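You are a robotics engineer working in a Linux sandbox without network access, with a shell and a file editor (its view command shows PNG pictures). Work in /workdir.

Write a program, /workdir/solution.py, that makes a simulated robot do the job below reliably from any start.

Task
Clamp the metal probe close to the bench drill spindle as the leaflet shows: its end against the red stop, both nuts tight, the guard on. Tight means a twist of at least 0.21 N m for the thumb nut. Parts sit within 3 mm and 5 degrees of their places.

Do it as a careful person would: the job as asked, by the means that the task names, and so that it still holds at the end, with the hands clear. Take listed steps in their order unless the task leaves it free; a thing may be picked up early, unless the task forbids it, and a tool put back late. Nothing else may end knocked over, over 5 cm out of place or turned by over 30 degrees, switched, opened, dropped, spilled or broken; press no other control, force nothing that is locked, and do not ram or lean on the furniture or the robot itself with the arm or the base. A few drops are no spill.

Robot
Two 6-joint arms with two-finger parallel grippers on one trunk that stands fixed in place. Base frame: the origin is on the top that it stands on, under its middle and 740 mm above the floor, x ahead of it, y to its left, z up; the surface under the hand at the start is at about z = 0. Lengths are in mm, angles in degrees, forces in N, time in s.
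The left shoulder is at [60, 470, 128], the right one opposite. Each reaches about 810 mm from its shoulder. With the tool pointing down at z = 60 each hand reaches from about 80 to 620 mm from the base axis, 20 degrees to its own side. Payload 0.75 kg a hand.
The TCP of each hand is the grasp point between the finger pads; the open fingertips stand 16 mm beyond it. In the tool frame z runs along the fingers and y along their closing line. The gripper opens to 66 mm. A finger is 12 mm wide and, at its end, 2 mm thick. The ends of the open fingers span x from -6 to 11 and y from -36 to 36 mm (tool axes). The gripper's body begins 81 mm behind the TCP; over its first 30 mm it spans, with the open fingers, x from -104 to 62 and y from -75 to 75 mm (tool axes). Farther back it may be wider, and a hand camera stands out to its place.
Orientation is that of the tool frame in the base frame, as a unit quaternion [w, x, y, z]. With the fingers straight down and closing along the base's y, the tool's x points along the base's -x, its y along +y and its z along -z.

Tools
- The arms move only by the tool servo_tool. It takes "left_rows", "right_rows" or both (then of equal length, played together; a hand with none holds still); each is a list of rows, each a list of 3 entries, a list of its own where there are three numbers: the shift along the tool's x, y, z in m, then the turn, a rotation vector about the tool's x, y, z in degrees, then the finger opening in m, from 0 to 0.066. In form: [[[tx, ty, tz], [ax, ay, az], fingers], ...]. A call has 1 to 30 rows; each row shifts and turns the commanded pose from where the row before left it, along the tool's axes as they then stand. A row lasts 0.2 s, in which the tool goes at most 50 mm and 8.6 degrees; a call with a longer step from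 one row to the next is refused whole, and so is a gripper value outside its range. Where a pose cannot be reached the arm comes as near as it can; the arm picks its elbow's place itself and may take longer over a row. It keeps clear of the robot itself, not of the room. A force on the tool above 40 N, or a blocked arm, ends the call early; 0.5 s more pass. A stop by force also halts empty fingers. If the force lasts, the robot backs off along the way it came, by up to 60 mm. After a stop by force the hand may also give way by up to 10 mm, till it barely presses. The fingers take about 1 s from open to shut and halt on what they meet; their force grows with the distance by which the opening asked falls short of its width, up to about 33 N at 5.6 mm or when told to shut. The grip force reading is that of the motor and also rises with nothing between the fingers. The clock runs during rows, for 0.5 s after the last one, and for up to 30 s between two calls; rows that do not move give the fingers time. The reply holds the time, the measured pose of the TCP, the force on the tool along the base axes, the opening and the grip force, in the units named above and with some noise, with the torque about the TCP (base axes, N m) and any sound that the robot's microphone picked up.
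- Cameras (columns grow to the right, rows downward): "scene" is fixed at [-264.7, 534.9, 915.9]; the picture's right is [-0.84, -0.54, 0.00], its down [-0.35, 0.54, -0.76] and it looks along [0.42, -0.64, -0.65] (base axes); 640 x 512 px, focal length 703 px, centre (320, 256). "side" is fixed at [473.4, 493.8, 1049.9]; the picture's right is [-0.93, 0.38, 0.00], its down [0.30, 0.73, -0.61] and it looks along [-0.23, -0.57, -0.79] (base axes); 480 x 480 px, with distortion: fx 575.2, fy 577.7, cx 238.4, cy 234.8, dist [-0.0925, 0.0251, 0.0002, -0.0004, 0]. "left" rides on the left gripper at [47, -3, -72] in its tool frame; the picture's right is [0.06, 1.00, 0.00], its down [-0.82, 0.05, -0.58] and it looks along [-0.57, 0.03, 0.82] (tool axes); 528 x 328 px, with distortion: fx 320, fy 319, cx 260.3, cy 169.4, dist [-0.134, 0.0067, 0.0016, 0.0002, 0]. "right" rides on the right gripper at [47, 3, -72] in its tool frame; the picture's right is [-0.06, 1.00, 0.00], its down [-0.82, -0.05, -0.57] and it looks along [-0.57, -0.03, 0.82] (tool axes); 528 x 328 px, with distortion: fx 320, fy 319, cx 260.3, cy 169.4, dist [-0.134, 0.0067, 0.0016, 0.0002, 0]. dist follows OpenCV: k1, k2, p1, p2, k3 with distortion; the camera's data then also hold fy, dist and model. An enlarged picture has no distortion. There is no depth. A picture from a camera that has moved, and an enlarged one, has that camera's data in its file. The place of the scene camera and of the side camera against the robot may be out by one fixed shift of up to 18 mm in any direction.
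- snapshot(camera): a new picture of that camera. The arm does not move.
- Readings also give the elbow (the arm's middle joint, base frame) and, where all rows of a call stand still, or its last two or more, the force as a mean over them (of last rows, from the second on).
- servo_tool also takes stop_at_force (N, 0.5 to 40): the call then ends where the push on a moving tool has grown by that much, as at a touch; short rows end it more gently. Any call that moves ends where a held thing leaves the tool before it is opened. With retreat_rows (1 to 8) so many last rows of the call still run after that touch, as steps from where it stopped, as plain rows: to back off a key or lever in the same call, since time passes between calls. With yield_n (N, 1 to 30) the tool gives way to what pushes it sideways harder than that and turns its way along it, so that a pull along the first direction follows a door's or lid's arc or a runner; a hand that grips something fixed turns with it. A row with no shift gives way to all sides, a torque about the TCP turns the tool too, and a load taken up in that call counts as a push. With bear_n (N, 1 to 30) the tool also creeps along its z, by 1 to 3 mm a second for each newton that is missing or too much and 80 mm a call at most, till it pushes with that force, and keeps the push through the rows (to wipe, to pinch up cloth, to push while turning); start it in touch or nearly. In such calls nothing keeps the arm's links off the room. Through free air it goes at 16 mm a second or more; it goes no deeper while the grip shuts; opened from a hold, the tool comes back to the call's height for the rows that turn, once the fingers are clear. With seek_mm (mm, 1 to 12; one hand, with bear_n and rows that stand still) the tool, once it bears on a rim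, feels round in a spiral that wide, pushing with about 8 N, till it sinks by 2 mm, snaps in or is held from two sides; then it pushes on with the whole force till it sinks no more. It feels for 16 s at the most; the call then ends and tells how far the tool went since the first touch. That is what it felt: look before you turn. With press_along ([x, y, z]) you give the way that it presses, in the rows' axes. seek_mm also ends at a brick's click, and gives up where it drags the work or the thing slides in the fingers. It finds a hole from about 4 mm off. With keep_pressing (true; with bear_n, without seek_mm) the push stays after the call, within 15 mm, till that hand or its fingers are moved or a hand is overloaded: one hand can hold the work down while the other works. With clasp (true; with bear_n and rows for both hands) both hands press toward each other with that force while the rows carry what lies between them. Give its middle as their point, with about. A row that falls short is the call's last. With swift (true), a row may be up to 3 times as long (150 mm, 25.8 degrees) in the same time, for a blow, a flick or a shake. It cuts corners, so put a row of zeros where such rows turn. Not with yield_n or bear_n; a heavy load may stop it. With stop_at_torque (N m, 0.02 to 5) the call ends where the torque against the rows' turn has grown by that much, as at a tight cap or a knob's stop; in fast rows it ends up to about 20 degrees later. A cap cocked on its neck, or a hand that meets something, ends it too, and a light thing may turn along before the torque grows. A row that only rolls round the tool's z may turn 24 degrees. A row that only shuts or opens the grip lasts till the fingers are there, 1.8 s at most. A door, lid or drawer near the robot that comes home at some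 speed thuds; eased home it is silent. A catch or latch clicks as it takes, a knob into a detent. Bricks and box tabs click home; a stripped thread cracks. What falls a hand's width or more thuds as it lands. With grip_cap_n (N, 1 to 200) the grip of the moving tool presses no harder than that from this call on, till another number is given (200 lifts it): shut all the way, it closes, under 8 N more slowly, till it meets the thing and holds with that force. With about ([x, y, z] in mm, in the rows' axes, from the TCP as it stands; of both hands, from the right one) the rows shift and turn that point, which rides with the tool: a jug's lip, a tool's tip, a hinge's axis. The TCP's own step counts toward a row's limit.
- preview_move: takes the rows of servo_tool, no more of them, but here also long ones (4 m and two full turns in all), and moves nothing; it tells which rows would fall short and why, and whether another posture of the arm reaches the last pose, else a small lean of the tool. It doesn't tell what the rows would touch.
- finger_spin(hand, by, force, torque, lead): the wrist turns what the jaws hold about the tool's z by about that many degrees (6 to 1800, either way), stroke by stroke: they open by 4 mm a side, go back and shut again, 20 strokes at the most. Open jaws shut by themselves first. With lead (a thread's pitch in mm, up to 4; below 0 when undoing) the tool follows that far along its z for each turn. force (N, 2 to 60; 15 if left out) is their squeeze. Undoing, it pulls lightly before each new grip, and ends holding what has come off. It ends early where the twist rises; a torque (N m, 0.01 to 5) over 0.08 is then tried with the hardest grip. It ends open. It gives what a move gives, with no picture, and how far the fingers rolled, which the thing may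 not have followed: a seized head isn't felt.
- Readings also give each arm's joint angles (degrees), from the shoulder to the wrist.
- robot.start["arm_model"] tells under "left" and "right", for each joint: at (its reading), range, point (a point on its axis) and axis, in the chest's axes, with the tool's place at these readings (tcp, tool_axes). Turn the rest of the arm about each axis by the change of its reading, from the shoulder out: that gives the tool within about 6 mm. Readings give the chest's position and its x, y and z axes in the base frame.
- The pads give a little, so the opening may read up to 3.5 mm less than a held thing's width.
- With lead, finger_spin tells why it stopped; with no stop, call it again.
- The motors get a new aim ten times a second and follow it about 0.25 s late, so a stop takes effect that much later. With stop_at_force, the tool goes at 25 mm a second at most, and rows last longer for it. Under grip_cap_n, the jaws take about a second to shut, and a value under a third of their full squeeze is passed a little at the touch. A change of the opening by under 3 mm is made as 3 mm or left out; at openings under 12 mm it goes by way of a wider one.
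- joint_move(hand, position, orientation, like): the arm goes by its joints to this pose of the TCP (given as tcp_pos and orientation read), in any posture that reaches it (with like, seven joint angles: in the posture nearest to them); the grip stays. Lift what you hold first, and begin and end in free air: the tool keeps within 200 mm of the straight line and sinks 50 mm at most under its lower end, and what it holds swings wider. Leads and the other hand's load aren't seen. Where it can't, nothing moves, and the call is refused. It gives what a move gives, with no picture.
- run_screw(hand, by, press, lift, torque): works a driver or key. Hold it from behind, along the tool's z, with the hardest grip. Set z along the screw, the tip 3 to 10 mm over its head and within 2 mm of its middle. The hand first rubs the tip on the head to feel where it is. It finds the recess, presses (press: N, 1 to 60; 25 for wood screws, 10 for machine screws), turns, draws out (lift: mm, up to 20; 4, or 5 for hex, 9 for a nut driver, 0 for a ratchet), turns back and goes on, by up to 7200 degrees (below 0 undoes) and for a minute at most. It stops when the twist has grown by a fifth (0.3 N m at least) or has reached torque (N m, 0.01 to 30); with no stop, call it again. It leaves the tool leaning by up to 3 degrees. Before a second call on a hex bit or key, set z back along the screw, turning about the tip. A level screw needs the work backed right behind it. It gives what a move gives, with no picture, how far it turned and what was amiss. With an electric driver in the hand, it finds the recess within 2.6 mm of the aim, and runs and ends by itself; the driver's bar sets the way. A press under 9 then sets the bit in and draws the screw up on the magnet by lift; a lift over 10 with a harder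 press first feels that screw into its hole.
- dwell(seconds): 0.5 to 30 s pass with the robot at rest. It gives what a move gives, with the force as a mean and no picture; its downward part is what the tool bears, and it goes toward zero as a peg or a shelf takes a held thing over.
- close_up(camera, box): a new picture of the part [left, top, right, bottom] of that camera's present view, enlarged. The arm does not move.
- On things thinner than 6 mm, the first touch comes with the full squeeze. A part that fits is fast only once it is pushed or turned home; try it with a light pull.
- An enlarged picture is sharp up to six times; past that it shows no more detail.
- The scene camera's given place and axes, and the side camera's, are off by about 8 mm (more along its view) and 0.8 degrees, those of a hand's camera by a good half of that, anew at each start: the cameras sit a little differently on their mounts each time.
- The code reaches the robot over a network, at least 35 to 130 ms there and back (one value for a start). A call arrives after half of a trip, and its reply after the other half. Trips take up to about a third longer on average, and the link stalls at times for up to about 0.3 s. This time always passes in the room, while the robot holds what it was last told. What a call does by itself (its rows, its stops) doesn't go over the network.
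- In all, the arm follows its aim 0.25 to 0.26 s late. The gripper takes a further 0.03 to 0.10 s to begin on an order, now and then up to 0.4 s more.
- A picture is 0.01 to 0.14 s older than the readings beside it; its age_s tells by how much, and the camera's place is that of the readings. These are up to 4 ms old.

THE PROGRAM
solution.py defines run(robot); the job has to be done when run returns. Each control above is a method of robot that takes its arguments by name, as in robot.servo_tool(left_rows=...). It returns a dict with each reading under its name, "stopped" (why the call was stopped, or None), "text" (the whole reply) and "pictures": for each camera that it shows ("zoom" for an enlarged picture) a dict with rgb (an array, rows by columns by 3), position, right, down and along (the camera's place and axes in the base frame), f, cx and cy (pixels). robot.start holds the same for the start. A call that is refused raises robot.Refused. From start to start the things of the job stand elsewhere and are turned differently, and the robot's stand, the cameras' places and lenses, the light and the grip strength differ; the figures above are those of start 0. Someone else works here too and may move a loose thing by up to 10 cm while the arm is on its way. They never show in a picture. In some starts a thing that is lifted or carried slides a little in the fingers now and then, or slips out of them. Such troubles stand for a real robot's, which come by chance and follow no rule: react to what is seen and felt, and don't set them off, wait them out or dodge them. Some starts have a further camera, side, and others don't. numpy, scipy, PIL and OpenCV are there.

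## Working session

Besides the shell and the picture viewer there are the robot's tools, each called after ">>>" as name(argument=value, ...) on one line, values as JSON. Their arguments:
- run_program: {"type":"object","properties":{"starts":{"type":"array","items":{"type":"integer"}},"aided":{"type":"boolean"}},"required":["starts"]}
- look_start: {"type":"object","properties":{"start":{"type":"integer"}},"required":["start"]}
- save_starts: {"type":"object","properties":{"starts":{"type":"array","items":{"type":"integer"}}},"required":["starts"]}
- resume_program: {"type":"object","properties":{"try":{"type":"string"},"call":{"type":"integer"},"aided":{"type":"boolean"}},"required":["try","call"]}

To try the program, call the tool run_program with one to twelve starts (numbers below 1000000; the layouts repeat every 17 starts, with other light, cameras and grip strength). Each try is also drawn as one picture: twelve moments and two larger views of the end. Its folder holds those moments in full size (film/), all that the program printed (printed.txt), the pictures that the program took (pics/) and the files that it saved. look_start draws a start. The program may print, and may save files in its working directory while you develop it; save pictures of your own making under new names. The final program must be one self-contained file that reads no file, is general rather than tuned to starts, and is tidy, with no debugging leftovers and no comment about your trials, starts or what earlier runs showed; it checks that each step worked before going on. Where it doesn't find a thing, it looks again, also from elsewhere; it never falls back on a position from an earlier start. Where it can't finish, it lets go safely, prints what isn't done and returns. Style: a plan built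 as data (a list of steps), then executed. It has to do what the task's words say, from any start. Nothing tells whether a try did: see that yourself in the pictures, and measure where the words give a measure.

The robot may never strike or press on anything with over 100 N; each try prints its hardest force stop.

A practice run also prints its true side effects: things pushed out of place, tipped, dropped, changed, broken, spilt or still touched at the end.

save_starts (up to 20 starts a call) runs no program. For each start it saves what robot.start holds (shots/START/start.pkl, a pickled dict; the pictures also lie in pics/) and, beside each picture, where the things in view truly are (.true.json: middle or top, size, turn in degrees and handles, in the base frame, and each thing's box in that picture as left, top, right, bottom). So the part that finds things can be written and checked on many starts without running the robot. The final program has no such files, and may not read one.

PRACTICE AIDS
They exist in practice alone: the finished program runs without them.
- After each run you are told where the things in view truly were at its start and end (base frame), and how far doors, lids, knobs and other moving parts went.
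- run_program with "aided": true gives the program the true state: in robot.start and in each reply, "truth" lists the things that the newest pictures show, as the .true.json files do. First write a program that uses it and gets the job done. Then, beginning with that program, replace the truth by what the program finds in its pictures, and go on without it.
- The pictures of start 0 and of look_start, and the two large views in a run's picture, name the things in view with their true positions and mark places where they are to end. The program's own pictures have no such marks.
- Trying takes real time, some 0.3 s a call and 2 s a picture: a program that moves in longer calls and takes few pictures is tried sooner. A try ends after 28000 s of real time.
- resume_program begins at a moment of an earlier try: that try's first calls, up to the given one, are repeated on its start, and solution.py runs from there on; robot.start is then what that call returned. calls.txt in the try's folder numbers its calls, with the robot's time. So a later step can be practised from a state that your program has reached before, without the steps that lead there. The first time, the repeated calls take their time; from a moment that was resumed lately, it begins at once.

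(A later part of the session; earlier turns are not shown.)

```bash
cd /workdir; sed -n 272,325p src/90_job.py; cat src/35_kinds.py src/85_choose.py
```

```text
            raise Trouble(f'the {name} lies the other way round')
        if moved_by > 12:
            self.bench.find_again(part)
            raise Trouble(f'the {name} is not where it was')
        tool = nearest(grasp.sides(part.kind, part.pose) or [tool], tool)
        if self.chooser.space(grasp, part, part.pose).ease([tool, back(tool, 32)]) < Space.LEAST:
            raise Trouble(f'the {name} lies otherwise than it seemed to')
        try:
            tool = self.close_on(part, grasp, tool)
        except Trouble:
            arm.grip(grasp.opening)
            arm.glide(back(tool, STANDOFF))
            raise
        self.chooser.shunned.pop()
        arm.glide(raised(tool, self.bench.lift(part)), pace=6)
        if self.measure_held() == np.inf:
            self.put_back()
            raise Trouble(f'the {name} does not show in the fingers as it should')

    def close_on(self, part, grasp, tool):
        """Bring the fingers round a part and shut them; give the pose of the tool there."""
        arm, before = self.arm, part.pose
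        arm.opening = grasp.opening
        arm.settle(back(tool, 22), tool[:3, 2], tolerance=min(1.5, (grasp.opening - grasp.pinch.width) / 6))
        moved_by, flipped = self.measure(part)
        if moved_by > 3 or flipped:
            raise Trouble(f'the {part.kind.name} has moved')
        tool = part.pose @ inv(before) @ tool
        squares = grasp.square.sides(part.kind, part.pose) if grasp.swivel or grasp.roll else []
        square = nearest(squares or [tool], tool)
        arm.glide(tool, pace=4)
        above = carry(arm.pose, TIP)[2] - carry(tool, TIP)[2]
        if above > 0.6:
            arm.glide(raised(tool, -min(above, 2.0)))
        log('  at grasp', untwist(inv(tool) @ arm.pose), carry(arm.pose, TIP), round(above, 1))  #dev
        arm.grip(0)
        log('  gripped', arm.width, arm.reply['right_finger_force'], untwist(inv(tool) @ arm.pose))  #dev
        if not max(grasp.pinch.width - 3.5, 0.4) < arm.width < grasp.pinch.width + 1.5:
            raise Trouble(f'the fingers missed the {part.kind.name}')
        part.pose = nearest(part.kind.alike(part.pose), square @ inv(grasp.tool))
        self.grasp, self.origin = grasp.square, part.pose
        in_hand = inv(arm.pose) @ tool @ inv(square) @ part.pose
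        arm.held, arm.held_width = part, arm.width
        arm.in_hand = shift(y=-carry(in_hand, grasp.pinch.point)[1]) @ in_hand  # midway between the fingers
        return tool

    def release(self):
        """Let go, and draw the hand back."""
        arm = self.arm
        arm.held.pose, arm.held = arm.pose @ arm.in_hand, None
        arm.grip(self.grasp.opening)
        arm.glide(back(arm.bound_for, STANDOFF), pace=10)

    def set_down(self, pose):
class Pinch(NamedTuple):
    """Where fingers can close on a part, along which way, on what width, and how far their tips go beyond.

    Fingers that come askew, swivelled about the upright or rolled sideways so far, square the part up as they close.
    No corner of a tip may come farther under the point than there is room for.
    """
    point: tuple
    closing: np.ndarray
    width: float
    depth: float
    swivel: float = 0.0
    roll: float = 0.0
    room: float = np.inf

    def depth_at(self, lean):
        sine, cosine = np.abs([np.sin(np.radians(lean)), np.cos(np.radians(lean))])
        return min(self.depth, (self.room - 5 * sine) / cosine) if cosine > 0.6 else min(self.depth, self.room)


class Kind:
    """A kind of part: its looks, the ways in which it can lie, and the ways to hold it.

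    The first rest is the way it comes, and the first pinch is the best.
    """

    def __init__(self, name, count, shape, colour, rests, symmetries, pinches, painted=None, level=0.0):
        self.name, self.count, self.shape, self.colour, self.level = name, count, shape, colour, level
        self.symmetries, self.pinches = symmetries, pinches
        self.round = len(symmetries) > 2
        self.painted = shape.points if painted is None else painted
        self.rests = [shift(z=-carry(rest, shape.points)[:, 2].min()) @ rest for rest in rests]
        self.middle = (shape.points.min(axis=0) + shape.points.max(axis=0)) / 2
        self.centre = (self.painted.min(axis=0) + self.painted.max(axis=0)) / 2  # of its coloured body
        self.cloud, self.size = cloud(shape.points, 4.0), np.ptp(shape.points, axis=0).max()

    def alike(self, pose):
        """The poses in which a part looks and serves the same as in this one."""
        return [pose @ symmetry for symmetry in self.symmetries]

    def flipped(self, pose, quarters=False):
        """This pose and the others in which the part's coloured body fills about the same place."""
        long = np.eye(3)[np.ptp(self.painted, axis=0).argmax()]
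        flips = [turn(*angle * long) @ turn(*end * np.roll(long, 1))
                 for angle in range(0, 360, 90 if quarters else 180) for end in (0, 180)]
        flips = [UPRIGHT, OVERTURNED] if self.round else flips
        return [pose @ shift(*self.centre) @ flip @ shift(*-self.centre) for flip in flips]

    def lowest(self, pose):
        return carry(pose, self.shape.points)[:, 2].min()


UPRIGHT, OVERTURNED, ON_SIDE = np.eye(4), turn(x=180), turn(x=90)
TUMBLED = [ON_SIDE, turn(x=-90), OVERTURNED, turn(y=90), turn(y=-90)]
ROUND = [turn(z=angle) for angle in range(0, 360, 15)]

CRADLE = Kind('cradle', 2, cradle_shape(), 'black', [UPRIGHT, *TUMBLED], [UPRIGHT],
              [Pinch((-3, 0, 12), EY, 28, 5, 30), Pinch((-3, 0, 12), EZ, 24, 5, 30)])
STRAP = Kind('strap', 2, strap_shape(), 'grey', [turn(y=1.9), *TUMBLED], [UPRIGHT],
             [Pinch((-2.7, 0, 5), EY, 20, 4, 36, room=4.2), Pinch((-2.5, 0, 5), EX, 61, 4, room=4.0),
              Pinch((-2.7, 0, 5), EZ, 10, 3, 30)])
COLLAR = Kind('collar', 2, collar_shape(), 'black', [UPRIGHT, ON_SIDE], ROUND,
              [Pinch((0, 0, 4.5), EY, 19, 4, room=3.3)])
NUT = Kind('thumb nut', 2, nut_shape(), 'yellow', [UPRIGHT, ON_SIDE, OVERTURNED, turn(x=49)], ROUND,
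           [Pinch((0, 0, 13), EY, 29.6, 4), Pinch((0, 0, 13), EY, 29.6, 1)])
STOP = Kind('end stop', 1, stop_shape(), 'red', [UPRIGHT, ON_SIDE, OVERTURNED], ROUND, [Pinch((0, 0, 20), EY, 22, 5)])
GUARD = Kind('guard', 1, guard_shape(), 'yellow', [UPRIGHT, turn(y=98)], [UPRIGHT, turn(z=180)],
             [Pinch((0, 0, 7), EY, 62, 2), Pinch((0, 0, 40), EX, 2.6, 8, 44), Pinch((0, 0, 48), EX, 2.6, 6, 44, 34)],
             painted=corners((-8, -31, 0), (8, 31, 13.6)))
PROBE = Kind('probe', 1, probe_shape(), 'grey', [ON_SIDE], [UPRIGHT, turn(y=180)],
             [Pinch((0, 0, 14), EX, 3.5, 9), Pinch((0, 0, 14), EX, 3.5, 0.8)], level=24.5)
KINDS = [CRADLE, STRAP, COLLAR, NUT, STOP, GUARD, PROBE]


# --------------------------------------------------------------------------- choosing grasps

STANDOFF = 55.0  # from where the hand looks at a part before it takes it
HOVER = 25.0  # how high over its pin a part arrives


class Grasp(NamedTuple):
    """A way to hold a part: the tool's pose in the part's frame, and how far askew the hand comes."""
    tool: np.ndarray
    pinch: Pinch
    lean: float
    cost: float
    swivel: float = 0.0
    roll: float = 0.0

    @property
    def opening(self):
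        return FULL_OPENING if self.swivel or self.roll else min(self.pinch.width + 14, FULL_OPENING)

    @property
    def square(self):
        return self._replace(swivel=0.0, roll=0.0)

    def neighbours(self, kind):
        """This grasp and those that lean a little otherwise: a part let go so near to a rest falls into it."""
        near = [other for other in grasps(kind) if other.pinch is self.pinch
                and other.tool[:3, 1] @ self.tool[:3, 1] > 0 and abs(wrap(other.lean - self.lean)) <= 10]
        return sorted(near, key=lambda other: abs(wrap(other.lean - self.lean)))

    def sides(self, kind, pose):
        """The poses of the tool, pointing down more than sideways, with the part at this pose."""
        tools = [alike @ self.tool for alike in kind.alike(pose)]
        return [spun(turned(tool, TIP, self.roll * np.cross(EZ, tool[:3, 1])), TIP, self.swivel)
                for tool in tools if tool[2, 2] < -0.62 and abs(tool[2, 1]) < 0.5]


@functools.lru_cache(None)
def grasps(kind):
    """All ways to hold a kind; the lean is toward the side without the camera, from upright."""
    out = []
    for rank, pinch in enumerate(kind.pinches):
        up = kind.rests[0][2, :3]
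        up = up if abs(up @ pinch.closing) < 0.5 else np.roll(up, 1)
        for side, lean in itertools.product((1,) if kind.round else (1, -1), range(-180, 180, 5)):
            upright = frame(np.c_[np.cross(side * pinch.closing, up), side * pinch.closing, up], pinch.point)
            tool = upright @ turn(y=lean) @ DOWN @ shift(*pinch.depth_at(lean) * EZ - TIP)
            out.append(Grasp(tool, pinch, lean, 6.0 * rank))
    return out


@functools.lru_cache(None)
def tippings(kind):
    """For each rest, how often a part must be tipped over till it is upright, and the grasps that bring it nearer."""
    def usable(grasp, rest):
        return any(carry(tool, BODY_CORNERS)[:, 2].min() > 6 and carry(tool, FINGER)[:, 2].min() > 0.5
                   and abs(tool[2, 1]) < 0.15 for tool in grasp.sides(kind, rest))

    out, nearer = {0: (0, [])}, [kind.rests[0]]
    for count in (1, 2, 3):
        for number, rest in enumerate(kind.rests):
            ways = [grasp for grasp in grasps(kind) if number not in out and usable(grasp, rest)
                    and any(usable(other, goal) for other in grasp.neighbours(kind) for goal in nearer)]
            if ways:
                out[number] = count, ways
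        nearer = [kind.rests[number] for number in out]
    return out


class Chooser:
    """Works out how the hand can take a part and put it down, with room to spare."""

    def __init__(self, bench):
        self.bench, self.arm, self.room = bench, bench.arm, bench.room
        self.shunned = []  # poses of the tool at which taking a part has failed
        self.least = 0.0  # the least ease with which a part is taken up

    def space(self, grasp, part=None, pose=None):
        """The room round a grasp. Where a part at this pose seems to sink into the bench, the bench is that low."""
        floor = 0.0 if pose is None else min(part.kind.lowest(pose), 0.0)
        return Space(self.arm.chain, self.room.points(self.arm.held, part), floor, grasp.opening)

    def near_foot(self, tool):
        foot = self.room.fixed['foot']
        return gap(BODY_PLANES + finger_planes(34), tool, carry(foot.pose, foot.points)) < 22

    def best_side(self, part, pose, grasp, rises=(40,)):
        """The ease and the tool's pose on the best side of a part at this pose."""
        best, tools = (-np.inf, None), grasp.sides(part.kind, pose)
        tools.sort(key=lambda tool: 200 * abs(tool[2, 1]) - self.arm.chain.slack(tool))
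        space = self.space(grasp, part, pose) if tools else None
        for tool in tools:
            ease = space.ease([tool, back(tool, 20), back(tool, STANDOFF), *(raised(tool, rise) for rise in rises)])
            failures = sum(np.abs(untwist(inv(tool) @ other)).max() < 12 for other in self.shunned)
            ease = max(ease - 6 * failures - 10 * abs(tool[2, 1]), min(ease, 0))
            if ease > max(best[0], self.least - 1) and self.near_foot(tool) and not self.arm.may_reach(tool):
                continue
            best = max(best, (ease, tool), key=lambda option: option[0])
            if ease >= Space.AMPLE - 0.5:
                break
        return best

    def place_side(self, step, part, grasp):
        rise = step.rise + HOVER
        return self.best_side(part, self.bench.plate @ step.goal, grasp, (rise / 2, rise))

    def endings(self, step, part):
        """The grasps with which a step can be carried out, each with its ease and its cost, the best first."""
        options = [(self.place_side(step, part, grasp)[0], grasp.cost + abs(grasp.lean - step.lean) / 10, grasp)
                   for grasp in grasps(step.kind)]
        return sorted((option for option in options if option[0] >= 0), key=lambda option: option[1] - option[0])

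    def direct(self, endings, part, pose):
        """The merit of the best of these grasps for a part at this pose, the grasp, and the tool's pose."""
        best = (-np.inf, None, None)
        for place_ease, cost, grasp in endings:
            if place_ease - cost > best[0]:
                ease, tool = self.best_side(part, pose, grasp)
                if ease >= self.least and min(ease, place_ease) - cost > best[0]:
                    best = (min(ease, place_ease) - cost, grasp, tool)
        return best

    def holds(self, part):
        """Ways to take a part up as it lies, each with its merit and the tool's pose; askew only where need be."""
        out = []
        for rolls, swivels in (((0,), (0,)), ((0,), (-1, -0.5, 0.5, 1)), ((-1, -0.7, 0.7, 1), (-1, -0.5, 0, 0.5, 1))):
            for grasp in grasps(part.kind) if max([hold[0] for hold in out], default=0) < 3 else []:
                askew = {(a * grasp.pinch.swivel, b * grasp.pinch.roll) for a in swivels for b in rolls
                         if (grasp.pinch.swivel or not a) and (grasp.pinch.roll or not b)}
                for swivel, roll in askew:
                    hold = grasp._replace(swivel=swivel, roll=roll)
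                    ease, tool = self.best_side(part, part.pose, hold)
                    if ease >= self.least:
                        awkward = (abs(swivel) + abs(roll)) / 6 + angle_between(-tool[:3, 2], EZ) / 15
                        out.append((ease - grasp.cost - awkward, hold, tool))
        return out

    def stations(self, part, rest, spots):
        """Poses in which a part would lie in this rest at these spots of the bench."""
        kind = part.kind
        yaws = (0,) if kind.round and abs(rest[2, 2]) > 0.9 else sorted(range(-180, 180, 30), key=abs)
        poses = (shift(*spot) @ turn(z=yaw) @ rest @ shift(*-kind.middle) for spot in spots for yaw in yaws)
        return (raised(pose, -kind.lowest(pose)) for pose in poses)

    def detour(self, endings, parts):
        """A part, the grasp and the tool's pose to take it, and the grasp and its pose to lay it down more handily."""
        kind = parts[0].kind
        holds = [(*hold, part) for part in parts for hold in self.holds(part)]
        spots = {part: self.bench.spots(part) for part in parts}

        def leads_on(part, pose, number, least):
            if number == 0:
                return self.direct(endings[:12], part, pose)[0] > least
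            return any(self.best_side(part, pose, grasp)[0] >= max(least, 0) for grasp in tippings(kind)[number][1])

        @functools.lru_cache(None)
        def good_stations(part, number, least):
            poses = self.stations(part, kind.rests[number], spots[part])
            return list(itertools.islice((pose for pose in poses if leads_on(part, pose, number, least)), 30))

        for number, least in itertools.product(tippings(kind), (4, -4, -np.inf)):
            options = [(merit - abs(wrap(put.lean - grasp.lean)) / 2, part, grasp, tool, put)
                       for merit, grasp, tool, part in holds for put in grasp.neighbours(kind)
                       if any(abs(side[2, 1]) < 0.15 for side in put.sides(kind, kind.rests[number]))]
            for _, part, grasp, tool, put in sorted(options, key=lambda option: -option[0]):
                for pose in good_stations(part, number, least):
                    if self.best_side(part, pose, put)[0] >= max(least, 0):
                        return part, grasp, tool, put, pose
        return None
```

```bash
cd /workdir; cat src/80_bench.py src/50_kin.py
```

```text
# --------------------------------------------------------------------------- getting to know the bench

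LEAFLET = [np.array([(x, y, z) for y in (-350, 178) for x, z in ((0, 0), (135, TALLEST), (150, TALLEST), (15, 0))])]
ARM_FOOT = [cylinder(0, 0, 104, 0, 9), cylinder(0, 0, 66, 0, 80), cylinder(0, 0, 50, 80, 170)]
NEAR_ARM_FOOT = np.vstack([cylinder(0, 0, 106, 0, 10), cylinder(0, 0, 110, 60, 110), cylinder(0, 0, 66, 110, 180)])
SLAB = [corners((*-PLATE_HALF, -PLATE_HEIGHT), (*PLATE_HALF, 0))]
ON_SLAB = [cylinder(*body) for body in DRILL + PINS + [(*screw, 4, 0, 3) for screw in SCREWS]]
MAST = [cylinder(0, 0, 50, 0, 500)]
PROBE_REST = [corners((-22, -26, z - 8), (22, 2, z + 8)) for z in (-55, 55)] + [corners((-22, -26, -70), (22, -20, 70))]
# Kept out of: the far end of the bench is another job's.
NEIGHBOURS = [corners((375, 100, 0), (430, 280, 130)), corners((480, 130, 0), (640, 280, TALLEST))]


class Bench:
    """Keeps the room up to date from what the arm's camera sees."""

    CLUTTER = 130.0  # the height to keep above while the parts are not yet known
    SURE = 3.0  # the merit of a part that was seen from close by

    def __init__(self, robot):
        self.room = Room()
        self.arm = Arm(robot, 'right', self.room)
        foot = shift(*self.arm.chain.shoulder[:2])
        self.room.fixed['foot'] = Solid(cloud(NEAR_ARM_FOOT, 8), [hull(points) for points in ARM_FOOT], foot)
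        self.room.fixed['mast'] = Solid.of(MAST, step=14)
        self.lost = set()  # the kinds of which a part has gone astray, and may lie anyhow
        self.dismissed = []  # a kind and a place for each time that a closer look showed no such part there

    @property
    def plate(self):
        return self.room.fixed['plate'].pose

    def loose(self, kind=None):
        return [part for part in self.room.parts
                if not part.mounted and part is not self.arm.held and kind in (None, part.kind)]

    def on_plate(self, points):
        return np.all(np.abs(carry(inv(self.plate), points)[..., :2]) < PLATE_HALF, axis=-1)

    def bearing(self, point):
        return np.degrees(np.arctan2(*(point - self.arm.chain.shoulder)[1::-1]))

    def spots(self, part):
        """Free places on the bench that the arm reaches with ease, the best first."""
        grid = np.array(list(itertools.product(np.arange(120, 440, 20), np.arange(-480, 40, 20), [0.0])))
        free = cKDTree(self.room.points(part) * [1, 1, 0]).query(grid)[0] - part.kind.size / 2
        far = np.linalg.norm((grid - self.arm.chain.shoulder)[:, :2], axis=1)
        cost = np.abs(far - 330) + np.linalg.norm(grid - part.middle, axis=1) / 2 - 4 * np.minimum(free, 35)
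        out = []
        for k in np.argsort(cost):
            if free[k] > 10 and all(np.linalg.norm(grid[k] - spot) > 35 for spot in out):
                out.append(grid[k])
        return out[:12]

    def lift(self, part):
        """How far to lift a part so that it comes clear of any pin that stands in it."""
        points, body = self.room.points(part, self.room.fixed['foot']), carry(part.pose, part.points)
        points = points[points[:, 2] < PLATE_HEIGHT + STUD_HEIGHT + 1]
        within = points[cKDTree(body[:, :2]).query(points[:, :2])[0] < 3]
        return max(40.0, within[:, 2].max(initial=0) - body[:, 2].min() + 10)

    def missing(self):
        return [kind for kind in KINDS if sum(part.kind is kind for part in self.room.parts) < kind.count]

    # ----- calibration

    def sight_fingers(self):
        """Learn how the camera sits on the hand."""
        arm, calibration = self.arm, self.arm.calibration
        for opening in (25, FULL_OPENING):
            arm.grip(opening)
            shape = finger_shape(arm.width)
            views = [arm.look()]
            views.append(arm.zoom(views[0], carry(arm.pose, shape.edges[:, :3]), 30))
            views = [View(view.picture, calibration.mount) for view in views]
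            starts = [shift(*calibration.mount[:3, :3] @ v) for v in itertools.product((-3, 3), (-3, 3), (-8, 0, 8))]
            fit = max((fit_shape(shape, views, np.eye(4), [8, 8, 8, 0.5, 0.5, 0.5], 4, start=start)
                       for start in [np.eye(4), *starts]), key=lambda fit: fit.support)
            log('fingers', untwist(fit.pose), round(fit.score, 2))  #dev
            if fit.score > 0.6:
                calibration.add(None, calibration.mount, fit)
                calibration.solve(2)

    def sight_plate(self, view, afresh=False):
        """Calibrate the arm further by the plate, if the view shows enough of it."""
        calibration, fixed = self.arm.calibration, self.room.fixed
        if afresh:
            fit = find_plate(view)
        else:
            early = len(calibration.sights) < 7
            doubt, reach = ([10, 10, 10, 3, 3, 3], 8) if early else ([2, 2, 2, 0.7, 0.7, 0.7], 2)
            blockers = self.room.bodies(fixed['plate'], fixed['drill'])
            fit = fit_shape(PLATE, [view], self.plate, doubt, reach, blockers)
            log('  plate', untwist(inv(self.plate) @ fit.pose), round(fit.score, 2), round(fit.support))  #dev
        if fit.score < 0.52 or fit.support < 100:
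            return False
        if 'plate' not in fixed:
            calibration.values[18:] = *fit.pose[:2, 3], heading(fit.pose)
            fixed.update(plate=Solid.of(SLAB, step=6), drill=Solid.of(ON_SLAB, step=6))
        calibration.add(self.arm.picture_readings, view.pose, fit)
        calibration.solve(3 if len(calibration.sights) < 7 else 1)
        fixed['plate'].pose = fixed['drill'].pose = calibration.plate
        return True

    def look_at(self, point, distance, bearing, leans):
        """A view of a point, or None where the arm cannot get one."""
        pose = self.arm.viewpoint(np.asarray(point, float), distance, bearing, leans)
        if pose is None:
            return None
        self.arm.travel(pose)
        return self.arm.look()

    def find_plate(self):
        ahead = self.arm.chain.shoulder * [1, 1, 0]
        for leans, bearing, reach in itertools.product(((0, 15), (15, 30)), (35, 60, 10, -20), (400, 300, 500)):
            view = self.look_at(ahead + reach * turn(z=bearing)[:3, 0], 450, bearing, leans)
            if view is not None and self.sight_plate(view, afresh=True):
                return
        raise Trouble("the drill's plate is nowhere to be seen")

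    def survey(self):
        self.sight_fingers()
        self.find_plate()
        behind = carry(self.plate, corners((*-PLATE_HALF, 0), (*PLATE_HALF, 0)))[:, 0].max()
        self.room.fixed['leaflet'] = Solid.of(LEAFLET, shift(behind, self.plate[1, 3]), 14)
        self.room.floor = self.CLUTTER
        seen = []
        for bearing, lean in ((20, 0), (-10, -25), (-40, 0), (60, -30), (90, 0), (110, 30), (150, 15), (170, 35)):
            view = self.look_at(carry(self.plate, (-5, -20, 0)), 250, heading(self.plate) + bearing, (lean, lean / 2))
            if view is not None:
                self.sight_plate(view) or self.sight_plate(view, afresh=True)
                seen.append((view, self.arm.picture_readings))
        if len(self.arm.calibration.sights) < 6:
            raise Trouble('the plate shows too poorly to calibrate the arm')
        log('calibration', self.arm.calibration.values)  #dev
        for view, readings in seen:
            view.pose = self.arm.calibration.true(readings) @ self.arm.calibration.mount
        leaflet = find_leaflet([view for view, _ in seen], self.room.bodies(self.room.fixed['leaflet']), behind)
        if leaflet is not None:
            self.room.fixed['leaflet'].pose = leaflet @ shift(y=(inv(leaflet) @ self.plate)[1, 3])
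        log('leaflet', leaflet is not None and untwist(leaflet))  #dev
        self.room.fixed['neighbours'] = Solid.of(NEIGHBOURS)
        self.search(self.plate[:3, 3], self.missing)
        for probe in self.loose(PROBE):
            self.room.fixed['rest'] = Solid.of(PROBE_REST, probe.pose, 5)
        self.room.floor = 0.0

    # ----- parts

    def search(self, around, wanted, radii=(np.inf,)):
        """Look the bench over, outward from a point and then from other sides, till no kind is wanted."""
        grid = np.array([(x, y, 0.0) for x, y in itertools.product(*(np.arange(a + 50, b, 50) for a, b in BENCH.T))])
        grid = grid[np.argsort(np.linalg.norm(grid - around, axis=1))]
        grid[self.on_plate(grid), 2] = PLATE_HEIGHT
        fixed = self.room.bodies(*self.room.parts, self.room.fixed['plate'] if self.lost else None)
        grid = grid[[not hidden(point[None], point + 400 * EZ, fixed, 15.0)[0] for point in grid]]
        floor, self.room.floor, self.dismissed = self.room.floor, max(self.room.floor, 60.0), []
        try:
            for radius, aside in itertools.product(radii, (0, 70, -70)):
                left, examined = grid[np.linalg.norm(grid - around, axis=1) < radius], []
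                while wanted() and len(left):
                    near = left[np.linalg.norm(left - left[0], axis=1) < 130].mean(axis=0)
                    view = self.look_at(near, 320, self.bearing(left[0]) + aside, (15, 0, 30))
                    left = left[1:]
                    if view is not None:
                        self.sight_plate(view)
                        self.notice(view)
                        left = left[[not self.in_sight(view, corners(p - (30, 30, 0), p + 30), fixed) for p in left]]
                        self.follow_up(view, [kind for kind in wanted() if aside or kind in self.lost], examined)
        finally:
            self.room.floor = floor

    def find_again(self, part):
        """Look for a part that is no longer where it was, and make sure how it lies."""
        kind = part.kind
        self.lost.add(kind)
        self.room.parts = [other for other in self.room.parts if other is not part]
        known = self.loose(kind)

        def wanted():
            for found in self.loose(kind):
                if found not in known and found.merit < self.SURE:
                    known.append(found)
                    self.make_sure(found)
            return [kind] * (kind in self.missing())

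        self.search(part.middle * [1, 1, 0], wanted, (110, np.inf))

    def make_sure(self, part):
        """Look from two sides how a part lies. Forget it if it does not show, and was never seen from close by."""
        self.room.parts.remove(part)
        verdict = self.examine(part.kind, part.middle)
        if verdict is None or not verdict and (part.merit >= self.SURE or part.kind is PROBE):
            self.room.parts.append(part)

    def refuted(self, kind, point):
        return sum(kind is other and np.linalg.norm((point - place)[:2]) < 20 for other, place in self.dismissed) > 1

    def strays(self, view, kind):
        """The outlines, in pixels, of the patches that look like a part and that nothing known accounts for."""
        room, grey = self.room, kind.colour == 'grey'
        unlike = [part for part in room.parts if part.kind.colour != kind.colour] + [room.fixed.get('rest')]
        colour = cv2.morphologyEx(view.colours[kind.colour].astype(np.uint8), cv2.MORPH_OPEN, np.ones((3, 3))) > 0
        blockers = room.bodies(room.fixed['plate'], *([] if grey else unlike))
        on_plate = open_pixels(view, blockers, PLATE_HEIGHT, 4.0 if grey else 2.0, self.plate)
        on_bench = open_pixels(view, room.bodies(*unlike), 1.0, 2.5)
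        return patches(view, kind, on_bench & colour | on_plate & (view.crisp if grey else colour))

    def follow_up(self, view, kinds, examined):
        """Examine whatever in a view may be a missing part, unless it is at a place that was examined."""
        for kind in kinds:
            for outline in self.strays(view, kind)[:2]:
                point = view.ground(outline.mean(axis=0), PLATE_HEIGHT)
                if (kind in self.missing() and not self.refuted(kind, point)
                        and all(np.linalg.norm(point - other) > 25 for other in examined)):
                    examined.append(point)
                    self.examine(kind, point)

    def examine(self, kind, point):
        """Look from two sides at what may be a part that lies anyhow, and take it in if it is one.

        Tell whether it is, or None where it cannot be seen.
        """
        eyes, views, zooms, outlines = [], [], [], []
        distance = 170 + np.ptp(kind.painted, axis=0).max() / 1.5
        for aside in (-40, 40, 110, -110, 180):
            pose = self.arm.viewpoint(point, distance, self.bearing(point) + aside, (0, 15, -15, 30))
            eye = None if pose is None else carry(pose, self.arm.calibration.mount[:3, 3])
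            if len(views) == 2 or eye is None or any(angle_between(eye - point, other - point) < 15 for other in eyes):
                continue
            eyes.append(eye)
            self.arm.travel(pose)
            view = self.arm.look()
            self.sight_plate(view)
            near = [outline for outline in self.strays(view, kind)
                    if np.linalg.norm(view.ground(outline.mean(axis=0), point[2]) - point) < distance / 5]
            log('  strays', kind.name, point, len(near))  #dev
            if near:
                views.append(view)
                outlines.append(near[0])
                zooms.append(self.arm.zoom(view, view.ground(near[0], point[2])))
        fit = self.fit_stray(kind, views, zooms, outlines) if views else Fit(np.eye(4))
        log('  examined', carry(fit.pose, kind.middle), fit.pose[2, :3], round(fit.score, 2), len(views))  #dev
        if fit.score > 0.48:
            self.room.parts.append(Part(kind, laid_flat(kind, fit.pose), self.SURE, views[-1].eye))
        else:
            self.dismissed.append((kind, point))
        return fit.score > 0.48 if views else None

    def fit_stray(self, kind, views, zooms, outlines):
        guesses, blockers = fit_outlines(kind, views, outlines), self.room.bodies(self.room.fixed.get('rest'))
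        if kind is PROBE:
            guesses = [probe_pose(guess[:3, 3], guess[:3, 2]) for guess in guesses]
            return fit_probe(views, guesses, [5, 5, 5, 4, 4, 4], blockers)
        guesses = [max(kind.flipped(guess), key=lambda pose: pose[2, 2]) for guess in guesses]
        return fit_any_way_up(kind, views + zooms, guesses, [3, 3, 3, 6, 6, 6], blockers, quarters=True)[0]

    @staticmethod
    def in_sight(view, points, blockers):
        return view.shows(points, blockers).all() and np.linalg.norm(points[0] - view.eye) < 480

    def notice(self, view):
        """Bring the loose parts up to date with a view."""
        loose = self.loose()
        kinds = [kind for kind in KINDS if kind in self.missing() or self.loose(kind)]
        found = find_parts(view, kinds, self.room.bodies(*loose, self.room.fixed.get('rest')))
        found = [Part(kind, pose, merit * min(1.2, (350 / np.linalg.norm(pose[:3, 3] - view.eye)) ** 0.5), view.eye)
                 for merit, kind, pose in found if merit > 0.7 and not self.refuted(kind, carry(pose, kind.middle))]
        log('  found', [(p.kind.name, p.middle.round().tolist(), round(tilt(p.pose)), round(p.merit, 2)) for p in found])  #dev
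        for part in loose:
            blockers = self.room.bodies(part, self.room.fixed.get('rest'))
            if (self.in_sight(view, carry(part.pose, part.kind.painted) + 0.5 * EZ, blockers)
                    and not any(new.kind is part.kind and self.overlap(new, part) for new in found)
                    and best_fit(part.kind.shape, [view], [part.pose], LYING, 3.0, blockers).score < 0.35):
                log('  gone', part.kind.name, part.middle)  #dev
                self.room.parts.remove(part)
        for new in found:
            rivals = [part for part in self.loose() if self.overlap(new, part)]
            if all(new.merit > part.merit for part in rivals):
                same = [part for part in rivals if part.kind is new.kind][:1]
                self.room.parts = [part for part in self.room.parts if part in same or part not in rivals]
                if same:
                    same[0].pose, same[0].merit, same[0].seen_from = new.pose, new.merit, view.eye
                else:
                    self.room.parts.append(new)

    @staticmethod
    def overlap(a, b):
        reach = 60 if a.kind is b.kind is PROBE else 15
        gaps = (gap(one.bodies, one.pose, carry(other.pose, other.points)) for one, other in ((a, b), (b, a)))
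        return np.linalg.norm((a.middle - b.middle)[:2]) < reach or min(gaps) < -3


# --------------------------------------------------------------------------- arm kinematics

DOWN = turn(y=180)  # fingers down, closing along y, the camera looking along x
ALONG_FOREARM = turn(y=90)


class Chain:
    """The six joints of an arm."""

    GRAVITY = 9.81e-3
    # The links that the joints carry: the joint, the mass in kg, and where it lies in the joint's frame.
    MASSES = ((1, 0.79, (21, 0, 226)), (2, 0.32, (106, 0, 0)), (3, 0.41, (251, 7, 0)),
              (4, 0.12, (47, 0, 10)), (5, 0.84, (100, 0, 18)))
    AXES = (EZ, EY, EY, EX, EY, EX)

    def __init__(self, model, chest):
        points = np.array(model['point'], float)
        self.shoulder = points[1] + chest
        self.upper = np.linalg.norm(points[3] - points[1])
        self.fore = np.linalg.norm(points[5] - points[3])
        self.hand = np.linalg.norm(np.array(model['tcp']) - points[5])
        rise = (points[3] - points[1])[2] / self.upper
        reach = np.sign((points[3] - points[1])[:2] @ (points[5] - points[1])[:2])
        self.crook = reach * np.degrees(np.arccos(rise)) - model['at'][1]
        self.limits = np.array([model['range'][k] for k in (0, 1, 3, 4, 5, 6)], float)

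    def links(self, q):
        """The frame of each joint, and last the tool's."""
        elbow = self.upper * np.array([np.sin(np.radians(self.crook)), 0, np.cos(np.radians(self.crook))])
        steps = (shift(*self.shoulder) @ turn(z=q[0]), turn(y=q[1]), shift(*elbow) @ turn(y=q[2] - 90),
                 turn(x=q[3]), shift(self.fore) @ turn(y=q[4]), turn(x=q[5]), shift(self.hand) @ ALONG_FOREARM)
        return list(itertools.accumulate(steps, np.matmul))

    def joints(self, pose):
        """The joint angles for a pose of the tool, or None where the arm is too short."""
        x, y, z = pose[:3, 3] - self.hand * pose[:3, 2] - self.shoulder
        out = np.hypot(x, y)
        far = np.hypot(out, z)
        a, b = self.upper, self.fore
        if not abs(a - b) + 50 < far < a + b:
            return None
        upper = np.degrees(np.arctan2(out, z) - np.arccos((a * a + far * far - b * b) / (2 * a * far)))
        bend = np.degrees(np.arccos((far * far - a * a - b * b) / (2 * a * b)))
        q = [np.degrees(np.arctan2(y, x)), upper - self.crook, bend + self.crook]
        m = inv(turn(z=q[0]) @ turn(y=q[1] + q[2] - 90)) @ pose @ inv(ALONG_FOREARM)
        wrist = np.arctan2(m[1, 0], -m[2, 0]), np.arccos(np.clip(m[0, 0], -1, 1)), np.arctan2(m[0, 1], m[0, 2])
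        return np.r_[q, np.degrees(wrist)]

    def slack(self, pose):
        """How many degrees the pose keeps from the joints' ends and from a stretched elbow or wrist."""
        q = self.joints(pose)
        if q is None:
            return -90.0
        return min(np.min(q - self.limits[:, 0]), np.min(self.limits[:, 1] - q), q[2] - self.crook - 16, q[4] - 12)

    def torques(self, q):
        """The torque of the arm's own weight on each joint, in N m."""
        links = self.links(q)
        out = np.zeros(6)
        for joint, mass, place in self.MASSES:
            centre = carry(links[joint], place)
            for k in range(1, joint + 1):
                axis, arm = links[k][:3, :3] @ self.AXES[k], centre - links[k][:3, 3]
                out[k] += mass * self.GRAVITY * (axis[1] * arm[0] - axis[0] * arm[1])
        return out


class Calibration:
    """Where the hand and its camera truly are at given readings, learnt from views of the plate.

    The unknowns are each joint's offset and its flex under weight, the camera's seat, and the plate's place.
    """

    DOUBT = np.array([0.01, 0.6, 0.6, 3, 3, 3, 0.01, 0.05, 0.12, 0.5, 0.5, 0.5,
                      4, 4, 8, 0.4, 0.4, 0.4, 300, 300, 90])
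    FLOOR = np.diag(np.array([0.2, 0.2, 0.3, 0.08, 0.08, 0.05]) ** 2)

    def __init__(self, chain, mount):
        self.chain, self.given_mount = chain, mount
        self.values = np.zeros(len(self.DOUBT))
        self.sights = []

    def unpack(self, values=None):
        values = self.values if values is None else values
        return (values[:6], values[6:12], self.given_mount @ twist(values[12:18]),
                shift(*values[18:20], PLATE_HEIGHT) @ turn(z=values[20]))

    @property
    def mount(self):
        return self.unpack()[2]

    @property
    def plate(self):
        return self.unpack()[3]

    def error(self, q):
        """By how much the true joint angles exceed those read."""
        return self.values[:6] + self.values[6:12] * self.chain.torques(q)

    def true(self, q):
        return self.chain.links(q + self.error(q))[-1]

    def readings(self, pose):
        """The joint readings at which the tool truly has this pose."""
        q = self.chain.joints(pose)
        if q is None:
            raise Trouble('a pose is out of reach')
        return q - self.error(q - self.values[:6])

    def add(self, q, camera, fit):
        """Take in a fit of the plate at the readings q, or without readings a fit of the fingers."""
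        spread = np.linalg.inv(fit.information + 1e-4 * np.eye(6)) + self.FLOOR
        weight = np.linalg.inv(np.linalg.cholesky(spread))
        torques = None if q is None else self.chain.torques(q)
        self.sights.append((q, torques, inv(fit.pose) @ camera, weight))

    def misses(self, values):
        offsets, flex, mount, plate = self.unpack(values)
        out = []
        for q, torques, seen, weight in self.sights:
            thing = np.eye(4) if q is None else inv(self.chain.links(q + offsets + flex * torques)[-1]) @ plate
            out.append(weight @ untwist(seen @ inv(mount) @ thing))
        return np.array(out)

    def solve(self, rounds):
        for _ in range(rounds):
            misses = self.misses(self.values)
            trust = 1 / np.sqrt(1 + (misses ** 2).sum(axis=1, keepdims=True) / 20)
            slope = np.stack([((self.misses(self.values + step) - misses) * trust).ravel() / 0.01
                              for step in 0.01 * np.eye(len(self.values))], axis=1)
            prior = np.diag(self.DOUBT ** -2.0)
            self.values -= np.linalg.solve(slope.T @ slope + prior,
                                           slope.T @ (misses * trust).ravel() + prior @ self.values)
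```

```bash
cd /workdir; head -c 1500 runs/026_start443/calls.txt; echo; grep -n -i -E "short|cannot|limit|reach" runs/026_start443/calls.txt | head; echo; grep -n -E "far off|STOP|does not get" runs/026_start443/printed.txt | head -40; cat dev/hooks.py; cat dev/mk.sh; sed -n 60,148p src/60_room.py
```

```text
1 1.5 s servo_tool
2 1.5 s snapshot
3 1.6 s close_up
4 3.4 s servo_tool
5 3.5 s snapshot
6 3.5 s close_up
7 6.4 s servo_tool
8 6.5 s snapshot
9 9.5 s servo_tool
10 9.6 s snapshot
11 12.2 s servo_tool
12 12.2 s snapshot
13 14.6 s servo_tool
14 14.7 s snapshot
15 19.1 s servo_tool
16 19.2 s snapshot
17 22.2 s servo_tool
18 22.3 s snapshot
19 24.4 s servo_tool
20 24.5 s snapshot
21 26.8 s servo_tool
22 26.9 s snapshot
23 29.6 s servo_tool
24 29.6 s snapshot
25 35.7 s servo_tool
26 35.8 s snapshot
27 41.0 s servo_tool
28 41.1 s snapshot
29 44.1 s servo_tool
30 44.1 s snapshot
31 47.9 s servo_tool
32 47.9 s snapshot
33 52.4 s servo_tool
34 52.5 s snapshot
35 60.4 s servo_tool
36 60.5 s snapshot
37 71.0 s servo_tool
38 73.1 s servo_tool
39 73.2 s snapshot
40 73.2 s close_up
41 75.4 s servo_tool
42 77.2 s servo_tool
43 77.2 s snapshot
44 77.3 s close_up
45 79.5 s servo_tool
46 80.5 s servo_tool
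47 81.6 s servo_tool
48 83.8 s servo_tool
49 83.8 s snapshot
50 83.9 s close_up
51 86.0 s servo_tool
52 87.8 s servo_tool
53 94.3 s servo_tool
54 94.4 s snapshot
55 98.2 s servo_tool
56 98.3 s snapshot
57 98.7 s close_up
58 103.2 s servo_tool
59 103.2 s snapshot
60 103.6 s close_up
61 119.0 s servo_tool
62 119.0 s snapshot
63 119.1 s close_up
64 121.5 s servo_tool
65 121.6 s snapshot
66 121.6 s close_up
67 123.8 s servo_tool
68 125.5 s servo_tool
69 127.7 s servo_tool
70 127.7 s snapshot
71 127.8 s close_up
72 132.8 s servo_tool
73 132.9 s snapshot
74 132.9 s close_up
75 134.9 s servo_tool
76

278:  far off [-9.88 -7.31 -6.79] [ 0.65  0.18 -0.43 -0.57 -0.35  1.12]
283:  far off [-8.12 -6.87 -8.05] [ 0.85  1.18 -1.43 -0.57  0.65  2.12]
286:  far off [-3.88 -6.27 -7.11] [ 0.4   2.18 -2.43  0.04  1.65  2.56]
289:      #164   far off [-3.12 -0.11 -5.68] [ 1.4   2.1  -3.   -0.59  2.07  3.  ]
318:  far off [-2.8  -8.02 -7.19] [-0.46  2.89 -3.    0.05  2.58  1.35]
320:  far off [-4.36 -4.64 -6.  ] [ 0.45  2.37 -3.   -0.02  2.08  2.35]
322:  far off [-8.3  -3.16 -4.5 ] [ 1.33  1.94 -3.   -0.9   1.3   3.  ]
325:  far off [ -6.62  -2.56 -11.45] [ 0.33  2.94 -3.    0.05  2.3   2.45]
328:  far off [ -2.3  -10.13  -4.44] [ 0.11  3.   -3.    0.13  2.76  2.39]
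331:  far off [-12.68   1.01 -10.87] [ 1.11  3.   -3.    0.43  2.19  3.  ]
334:  far off [  2.06 -10.4   -3.42] [ 0.12  3.   -3.   -0.29  2.76  2.  ]
337:  far off [ 4.45 -6.36 -0.31] [ 1.12  2.   -3.    0.71  2.35  3.  ]
340:  far off [-10.3   -6.35   0.18] [ 2.12  1.   -2.    0.4   1.47  3.  ]
344:  far off [-10.7   -1.42  -3.26] [ 1.12  2.   -3.    0.44  1.39  2.53]
347:  far off [ 0.92 -6.2  -7.1 ] [ 0.12  3.   -3.    0.08  2.12  1.53]
350:  far off [-12.78  -3.82  -5.83] [ 1.12  2.56 -3.   -0.38  2.47  2.53]
353:  far off [-3.34 -5.54 -9.58] [ 0.12  3.   -3.   -0.42  2.06  2.41]
356:      #196   far off [ -6.49  -3.02 -10.6 ] [ 0.63  2.45 -3.   -0.65  2.    2.83]
359:  far off [-6.26 -2.89 -4.09] [ 0.44  2.09 -3.   -0.36  2.19  2.88]
364:  far off [-10.24  -5.99   1.15] [ 1.22  1.15 -2.98 -1.05  1.19  3.  ]
367:  far off [-5.98 -5.29 -7.35] [ 0.34  2.15 -3.   -0.24  2.19  2.33]
370:  far off [-9.   -9.22 -8.23] [ 0.43  3.   -3.   -0.08  3.    2.44]
373:  far off [-10.62  -5.98  -9.41] [ 0.06  3.   -3.    0.21  2.68  2.28]
376:  far off [  2.41 -15.41  -0.55] [-0.17  3.   -3.   -0.37  2.82  1.57]
379:  far off [ 6.52 -9.63 -1.93] [ 0.83  2.16 -3.    0.63  1.82  2.57]
382:  far off [-10.33  -6.96  -3.09] [ 1.83  1.16 -2.    0.35  1.37  3.  ]
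386:  far off [-12.24  -0.4   -5.97] [ 0.83  2.16 -3.    0.41  1.58  2.26]
389:  far off [ -7.7   -6.56 -14.55] [-0.    3.   -3.   -0.32  2.58  1.52]
392:  far off [-5.96 -9.61 -6.19] [ 0.15  3.   -3.   -0.7   3.    1.35]
395:  far off [ -1.38 -10.79  -1.23] [-0.23  3.   -3.   -0.2   2.55  1.35]
398:  far off [-0.77 -6.92 -1.7 ] [ 0.08  3.   -3.    0.69  2.02  2.19]
401:  far off [-14.03  -8.18   0.21] [ 1.08  2.53 -3.    0.56  1.17  3.  ]
404:  far off [-0.41 -5.96  1.31] [ 0.08  3.   -3.    0.3   0.7   2.  ]
408:  far off [-7.98  1.39 -9.27] [ 1.08  3.   -3.   -0.11  0.27  3.  ]
411:  far off [-0.97 -2.85 -9.51] [ 0.32  3.   -3.   -0.25  1.27  2.88]
421:  far off [-9.09 -9.6  -1.44] [ 0.85  1.9  -3.   -0.82  1.87  3.  ]
424:  far off [-0.84 -5.95 -2.38] [ 0.24  2.9  -3.   -0.19  1.37  2.86]
427:  far off [ 2.97 -8.04 -0.89] [-0.28  3.   -3.    0.68  1.6   2.  ]
430:  far off [-11.84  -8.53  -1.5 ] [ 0.72  2.45 -2.96  0.5   0.83  3.  ]
434:  far off [  0.99  -6.15 -11.73] [-0.28  3.   -3.    0.37  0.81  2.  ]
import pickle, time, copy
np.set_printoptions(precision=2, suppress=True, linewidth=220)
DEV = {'dumps': [], 'last': '', 'states': {}, 'calls': 0, 'state': None, 'until': 99, 't0': time.time()}
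def log(*a):
    DEV['last'] = ' '.join(str(x) for x in a)[:60]
    print(*a)
class Counted:
    def __init__(self, robot):
        self._r = robot
        self.start = DEV['state']['start'] if DEV['state'] else robot.start
        self.Refused = robot.Refused
        self.start['pictures']['right'].setdefault('rgb', np.full((8, 8, 3), 150 * np.exp([0.05, 0.01, -0.06])))
    def __getattr__(self, name):
        f = getattr(self._r, name)
        def g(*a, **k):
            DEV['calls'] += 1
            r = f(*a, **k)
            if isinstance(r, dict) and r.get('clock', 0) > DEV.get('cap', 2600): raise RuntimeError('DEV TIME CAP')
            if isinstance(r, dict) and r.get('truth'): DEV['truth'] = r['truth']
            return r
        return g
def dump(view, tool, arm):
    room = arm.room
    pic = {k: v for k, v in view.picture.items()}
    pic['rgb'] = cv2.imencode('.jpg', np.asarray(pic['rgb'], np.uint8)[..., ::-1], [cv2.IMWRITE_JPEG_QUALITY, 97, cv2.IMWRITE_JPEG_SAMPLING_FACTOR, cv2.IMWRITE_JPEG_SAMPLING_FACTOR_444])[1]
    DEV['dumps'].append(dict(pic=pic, pose=view.pose, tool=tool, width=arm.width, tag=DEV['last'], clock=arm.reply['clock'],
        plate=arm.calibration.plate, held=arm.held and arm.held.kind.name, in_hand=arm.in_hand, mount=arm.calibration.mount,
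        fixed={k: v.pose for k, v in room.fixed.items()},
        parts=[(p.kind.name, p.pose, p.mounted, p is arm.held) for p in room.parts]))
    print('      #%d' % (len(DEV['dumps']) - 1), end=' ')
def truth(arm, name):
    t = DEV.get('truth') or []
    return [{k: v for k, v in x.items() if k not in ('name', 'size', 'box', 'foot_top_z')} for x in t if isinstance(x, dict) and x.get('name') == name and x['centre'][2] > 30] or str(t)[:300]
def wanted_steps(robot):
    return range(11)
def light(reply):
    out = {k: v for k, v in reply.items() if k != 'pictures'}
    out['pictures'] = {c: {k: v for k, v in p.items() if k != 'rgb'} for c, p in (reply.get('pictures') or {}).items()}
    return out
def save_state(bench, key):
    arm, room = bench.arm, bench.room
    DEV['states'][key] = copy.deepcopy(dict(calls=DEV['calls'], start=light(bench.arm.robot.start), key=key,
        arm={k: getattr(arm, k) for k in ('aim', 'opening', 'goal', 'sag', 'drag', 'in_hand', 'home', 'gains')}, reply=light(arm.reply),
        values=arm.calibration.values, sights=arm.calibration.sights, floor=room.floor,
        fixed={k: (v.points.astype(np.float32), v.bodies, v.pose) for k, v in room.fixed.items()},
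        parts=[(KINDS.index(p.kind), p.pose, p.merit, p.mounted, p is arm.held) for p in room.parts]))
    print('\n===== state', key, 'call', DEV['calls'], 'clock', arm.reply['clock'], 'real', round(time.time() - DEV['t0']), 'cpu', round(time.process_time()))
def load_state(bench):
    s = DEV['state']
    if not s:
        return None
    arm, room = bench.arm, bench.room
    for k, v in s['arm'].items(): setattr(arm, k, v)
    arm.reply = s['reply']; DEV['calls'] = s['calls']
    arm.calibration.values, arm.calibration.sights, room.floor = s['values'], s['sights'], s['floor']
    room.fixed = {k: Solid(*v) for k, v in s['fixed'].items()}
    for k, pose, merit, mounted, held in s['parts']:
        p = Part(KINDS[k], pose, merit); p.mounted = mounted; room.parts.append(p)
        if held: arm.held = p
    return s['key']
def save_dumps():
    pickle.dump(DEV['dumps'], open('dumps.pkl', 'wb'))
    pickle.dump(DEV['states'], open('states.pkl', 'wb'))
    print('\n' + ' ' * 3000)
_run = run
def run(robot):
    try:
        _run(Counted(robot))
    except Exception:
        import traceback; print(traceback.format_exc())
    finally:
        save_dumps()
#!/bin/bash
cd /workdir
if [ "$1" = final ]; then cat src/[0-9]*.py | grep -v '#dev$' > solution.py
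elif [ -z "$1" ]; then cat src/[0-9]*.py dev/hooks.py > solution.py
else cat src/[0-9]*.py dev/hooks.py "$@" > solution.py; fi
python3 -m py_compile solution.py && echo built $(wc -l < solution.py)
    """The room that an arm has, with its fingers so far open and a load of points in them."""

    LEAST, AMPLE = -4.0, 12.0
    ARM_DOUBT = 3.0  # the forearm's place is known less well than the hand's

    def __init__(self, chain, points, floor, opening, load=None):
        self.chain, self.points, self.floor = chain, points, floor
        ends = [*finger_points(round(opening)), *([] if load is None else [load])]
        self.end_planes = [hull(points) for points in ends]
        self.end_corners = np.vstack(ends)

    def gaps(self, pose):
        """The slack of the joints, and the room round the arm's body and round its fingers and load."""
        slack = self.chain.slack(pose)
        if slack < 0:
            return np.array([slack, 0.0, 0.0])
        links = self.chain.links(self.chain.joints(pose))
        beside = self.points[np.abs(carry(inv(links[2]), self.points)[:, 1:]).max(axis=1) < 80]
        forearm = min(gap(planes, links[joint], beside) for joint, planes in FOREARM_PLANES.items()) - self.ARM_DOUBT
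        near = self.points[np.linalg.norm(self.points - carry(pose, (0, 0, -80)), axis=1) < 200]
        body = min(gap(BODY_PLANES, pose, near), forearm, carry(pose, BODY_CORNERS)[:, 2].min() - self.floor)
        ends = min(gap(self.end_planes, pose, near), carry(pose, self.end_corners)[:, 2].min() - self.floor)
        return np.array([slack, body, ends])

    def ease(self, poses):
        """How easily the arm works at all these poses: hardly below 0, not at all below LEAST, well at AMPLE."""
        worst = self.AMPLE
        for pose in poses:
            slack, body, ends = self.gaps(pose)
            worst = min(worst, 1.5 * (slack - 3), body - 6, 12 * (ends - 0.5))
            if worst < self.LEAST:
                break
        return worst

    def route(self, start, goal, clearance, headroom):
        """Joint angles from start to goal between which straight moves of the joints are free, or None.

        None of them puts the tool higher than the headroom over the higher end.
        """
        def room(q):
            return self.gaps(self.chain.links(q)[-1])

        wanted = np.array([3.0, clearance, clearance])
        at_ends = [np.minimum(room(q) - 1.5, wanted) for q in (start, goal)]

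        def free(q):
            needs = [least + REACHES.dot(np.abs(q - end)) / 12 for least, end in zip(at_ends, (start, goal))]
            return np.all(room(q) >= np.min([wanted, *needs], axis=0))

        def passable(a, b):
            shares = np.linspace(0, 1, int(REACHES @ np.abs(b - a) / 15) + 3)[1:-1]
            return all(free(a + share * (b - a)) for share in sorted(shares, key=lambda s: abs(s - 0.5)))

        random = np.random.default_rng(0)
        nodes, known = [start, goal], {}
        ends = [self.chain.links(q)[-1] for q in nodes]
        level = max(end[2, 3] for end in ends)

        def levelled(poses, lowest):
            poses = (raised(pose, np.clip(pose[2, 3], lowest, level + headroom) - pose[2, 3]) for pose in poses)
            return (q for q in map(self.chain.joints, poses) if q is not None)

        ways_out = [raised(back(end, retreat), rise) for end in ends
                    for rise, retreat in itertools.product((0, 50, 120), (0, 40, 100)) if rise + retreat]
        for spread in (0, 8, 15, 25, 35, 45):
            tried = start + random.random((6 * spread, 1)) * (goal - start) + random.normal(0, spread, (6 * spread, 6))
            tried = levelled((self.chain.links(q)[-1] for q in tried), level)
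            nodes += itertools.islice((q for q in tried if np.all(room(q) >= wanted)), 25)
            nodes += [q for q in levelled(ways_out, 0) if spread == 8 and free(q)]
            costs = np.linalg.norm((np.array(nodes)[:, None] - nodes) * REACHES, axis=2) + 20
            while True:
                for (i, j), ok in known.items():
                    costs[i, j] = costs[j, i] = costs[i, j] * ok
                before = dijkstra(costs, indices=1, return_predecessors=True)[1]
                if before[0] < 0:
                    break
                way = [0]
                while way[-1] != 1:
                    way.append(before[way[-1]])
                for leg in zip(way, way[1:]):
                    if leg not in known:
                        known[leg] = passable(nodes[leg[0]], nodes[leg[1]])
                    if not known[leg]:
                        break
                else:
                    return [nodes[k] for k in way]
        return None
```

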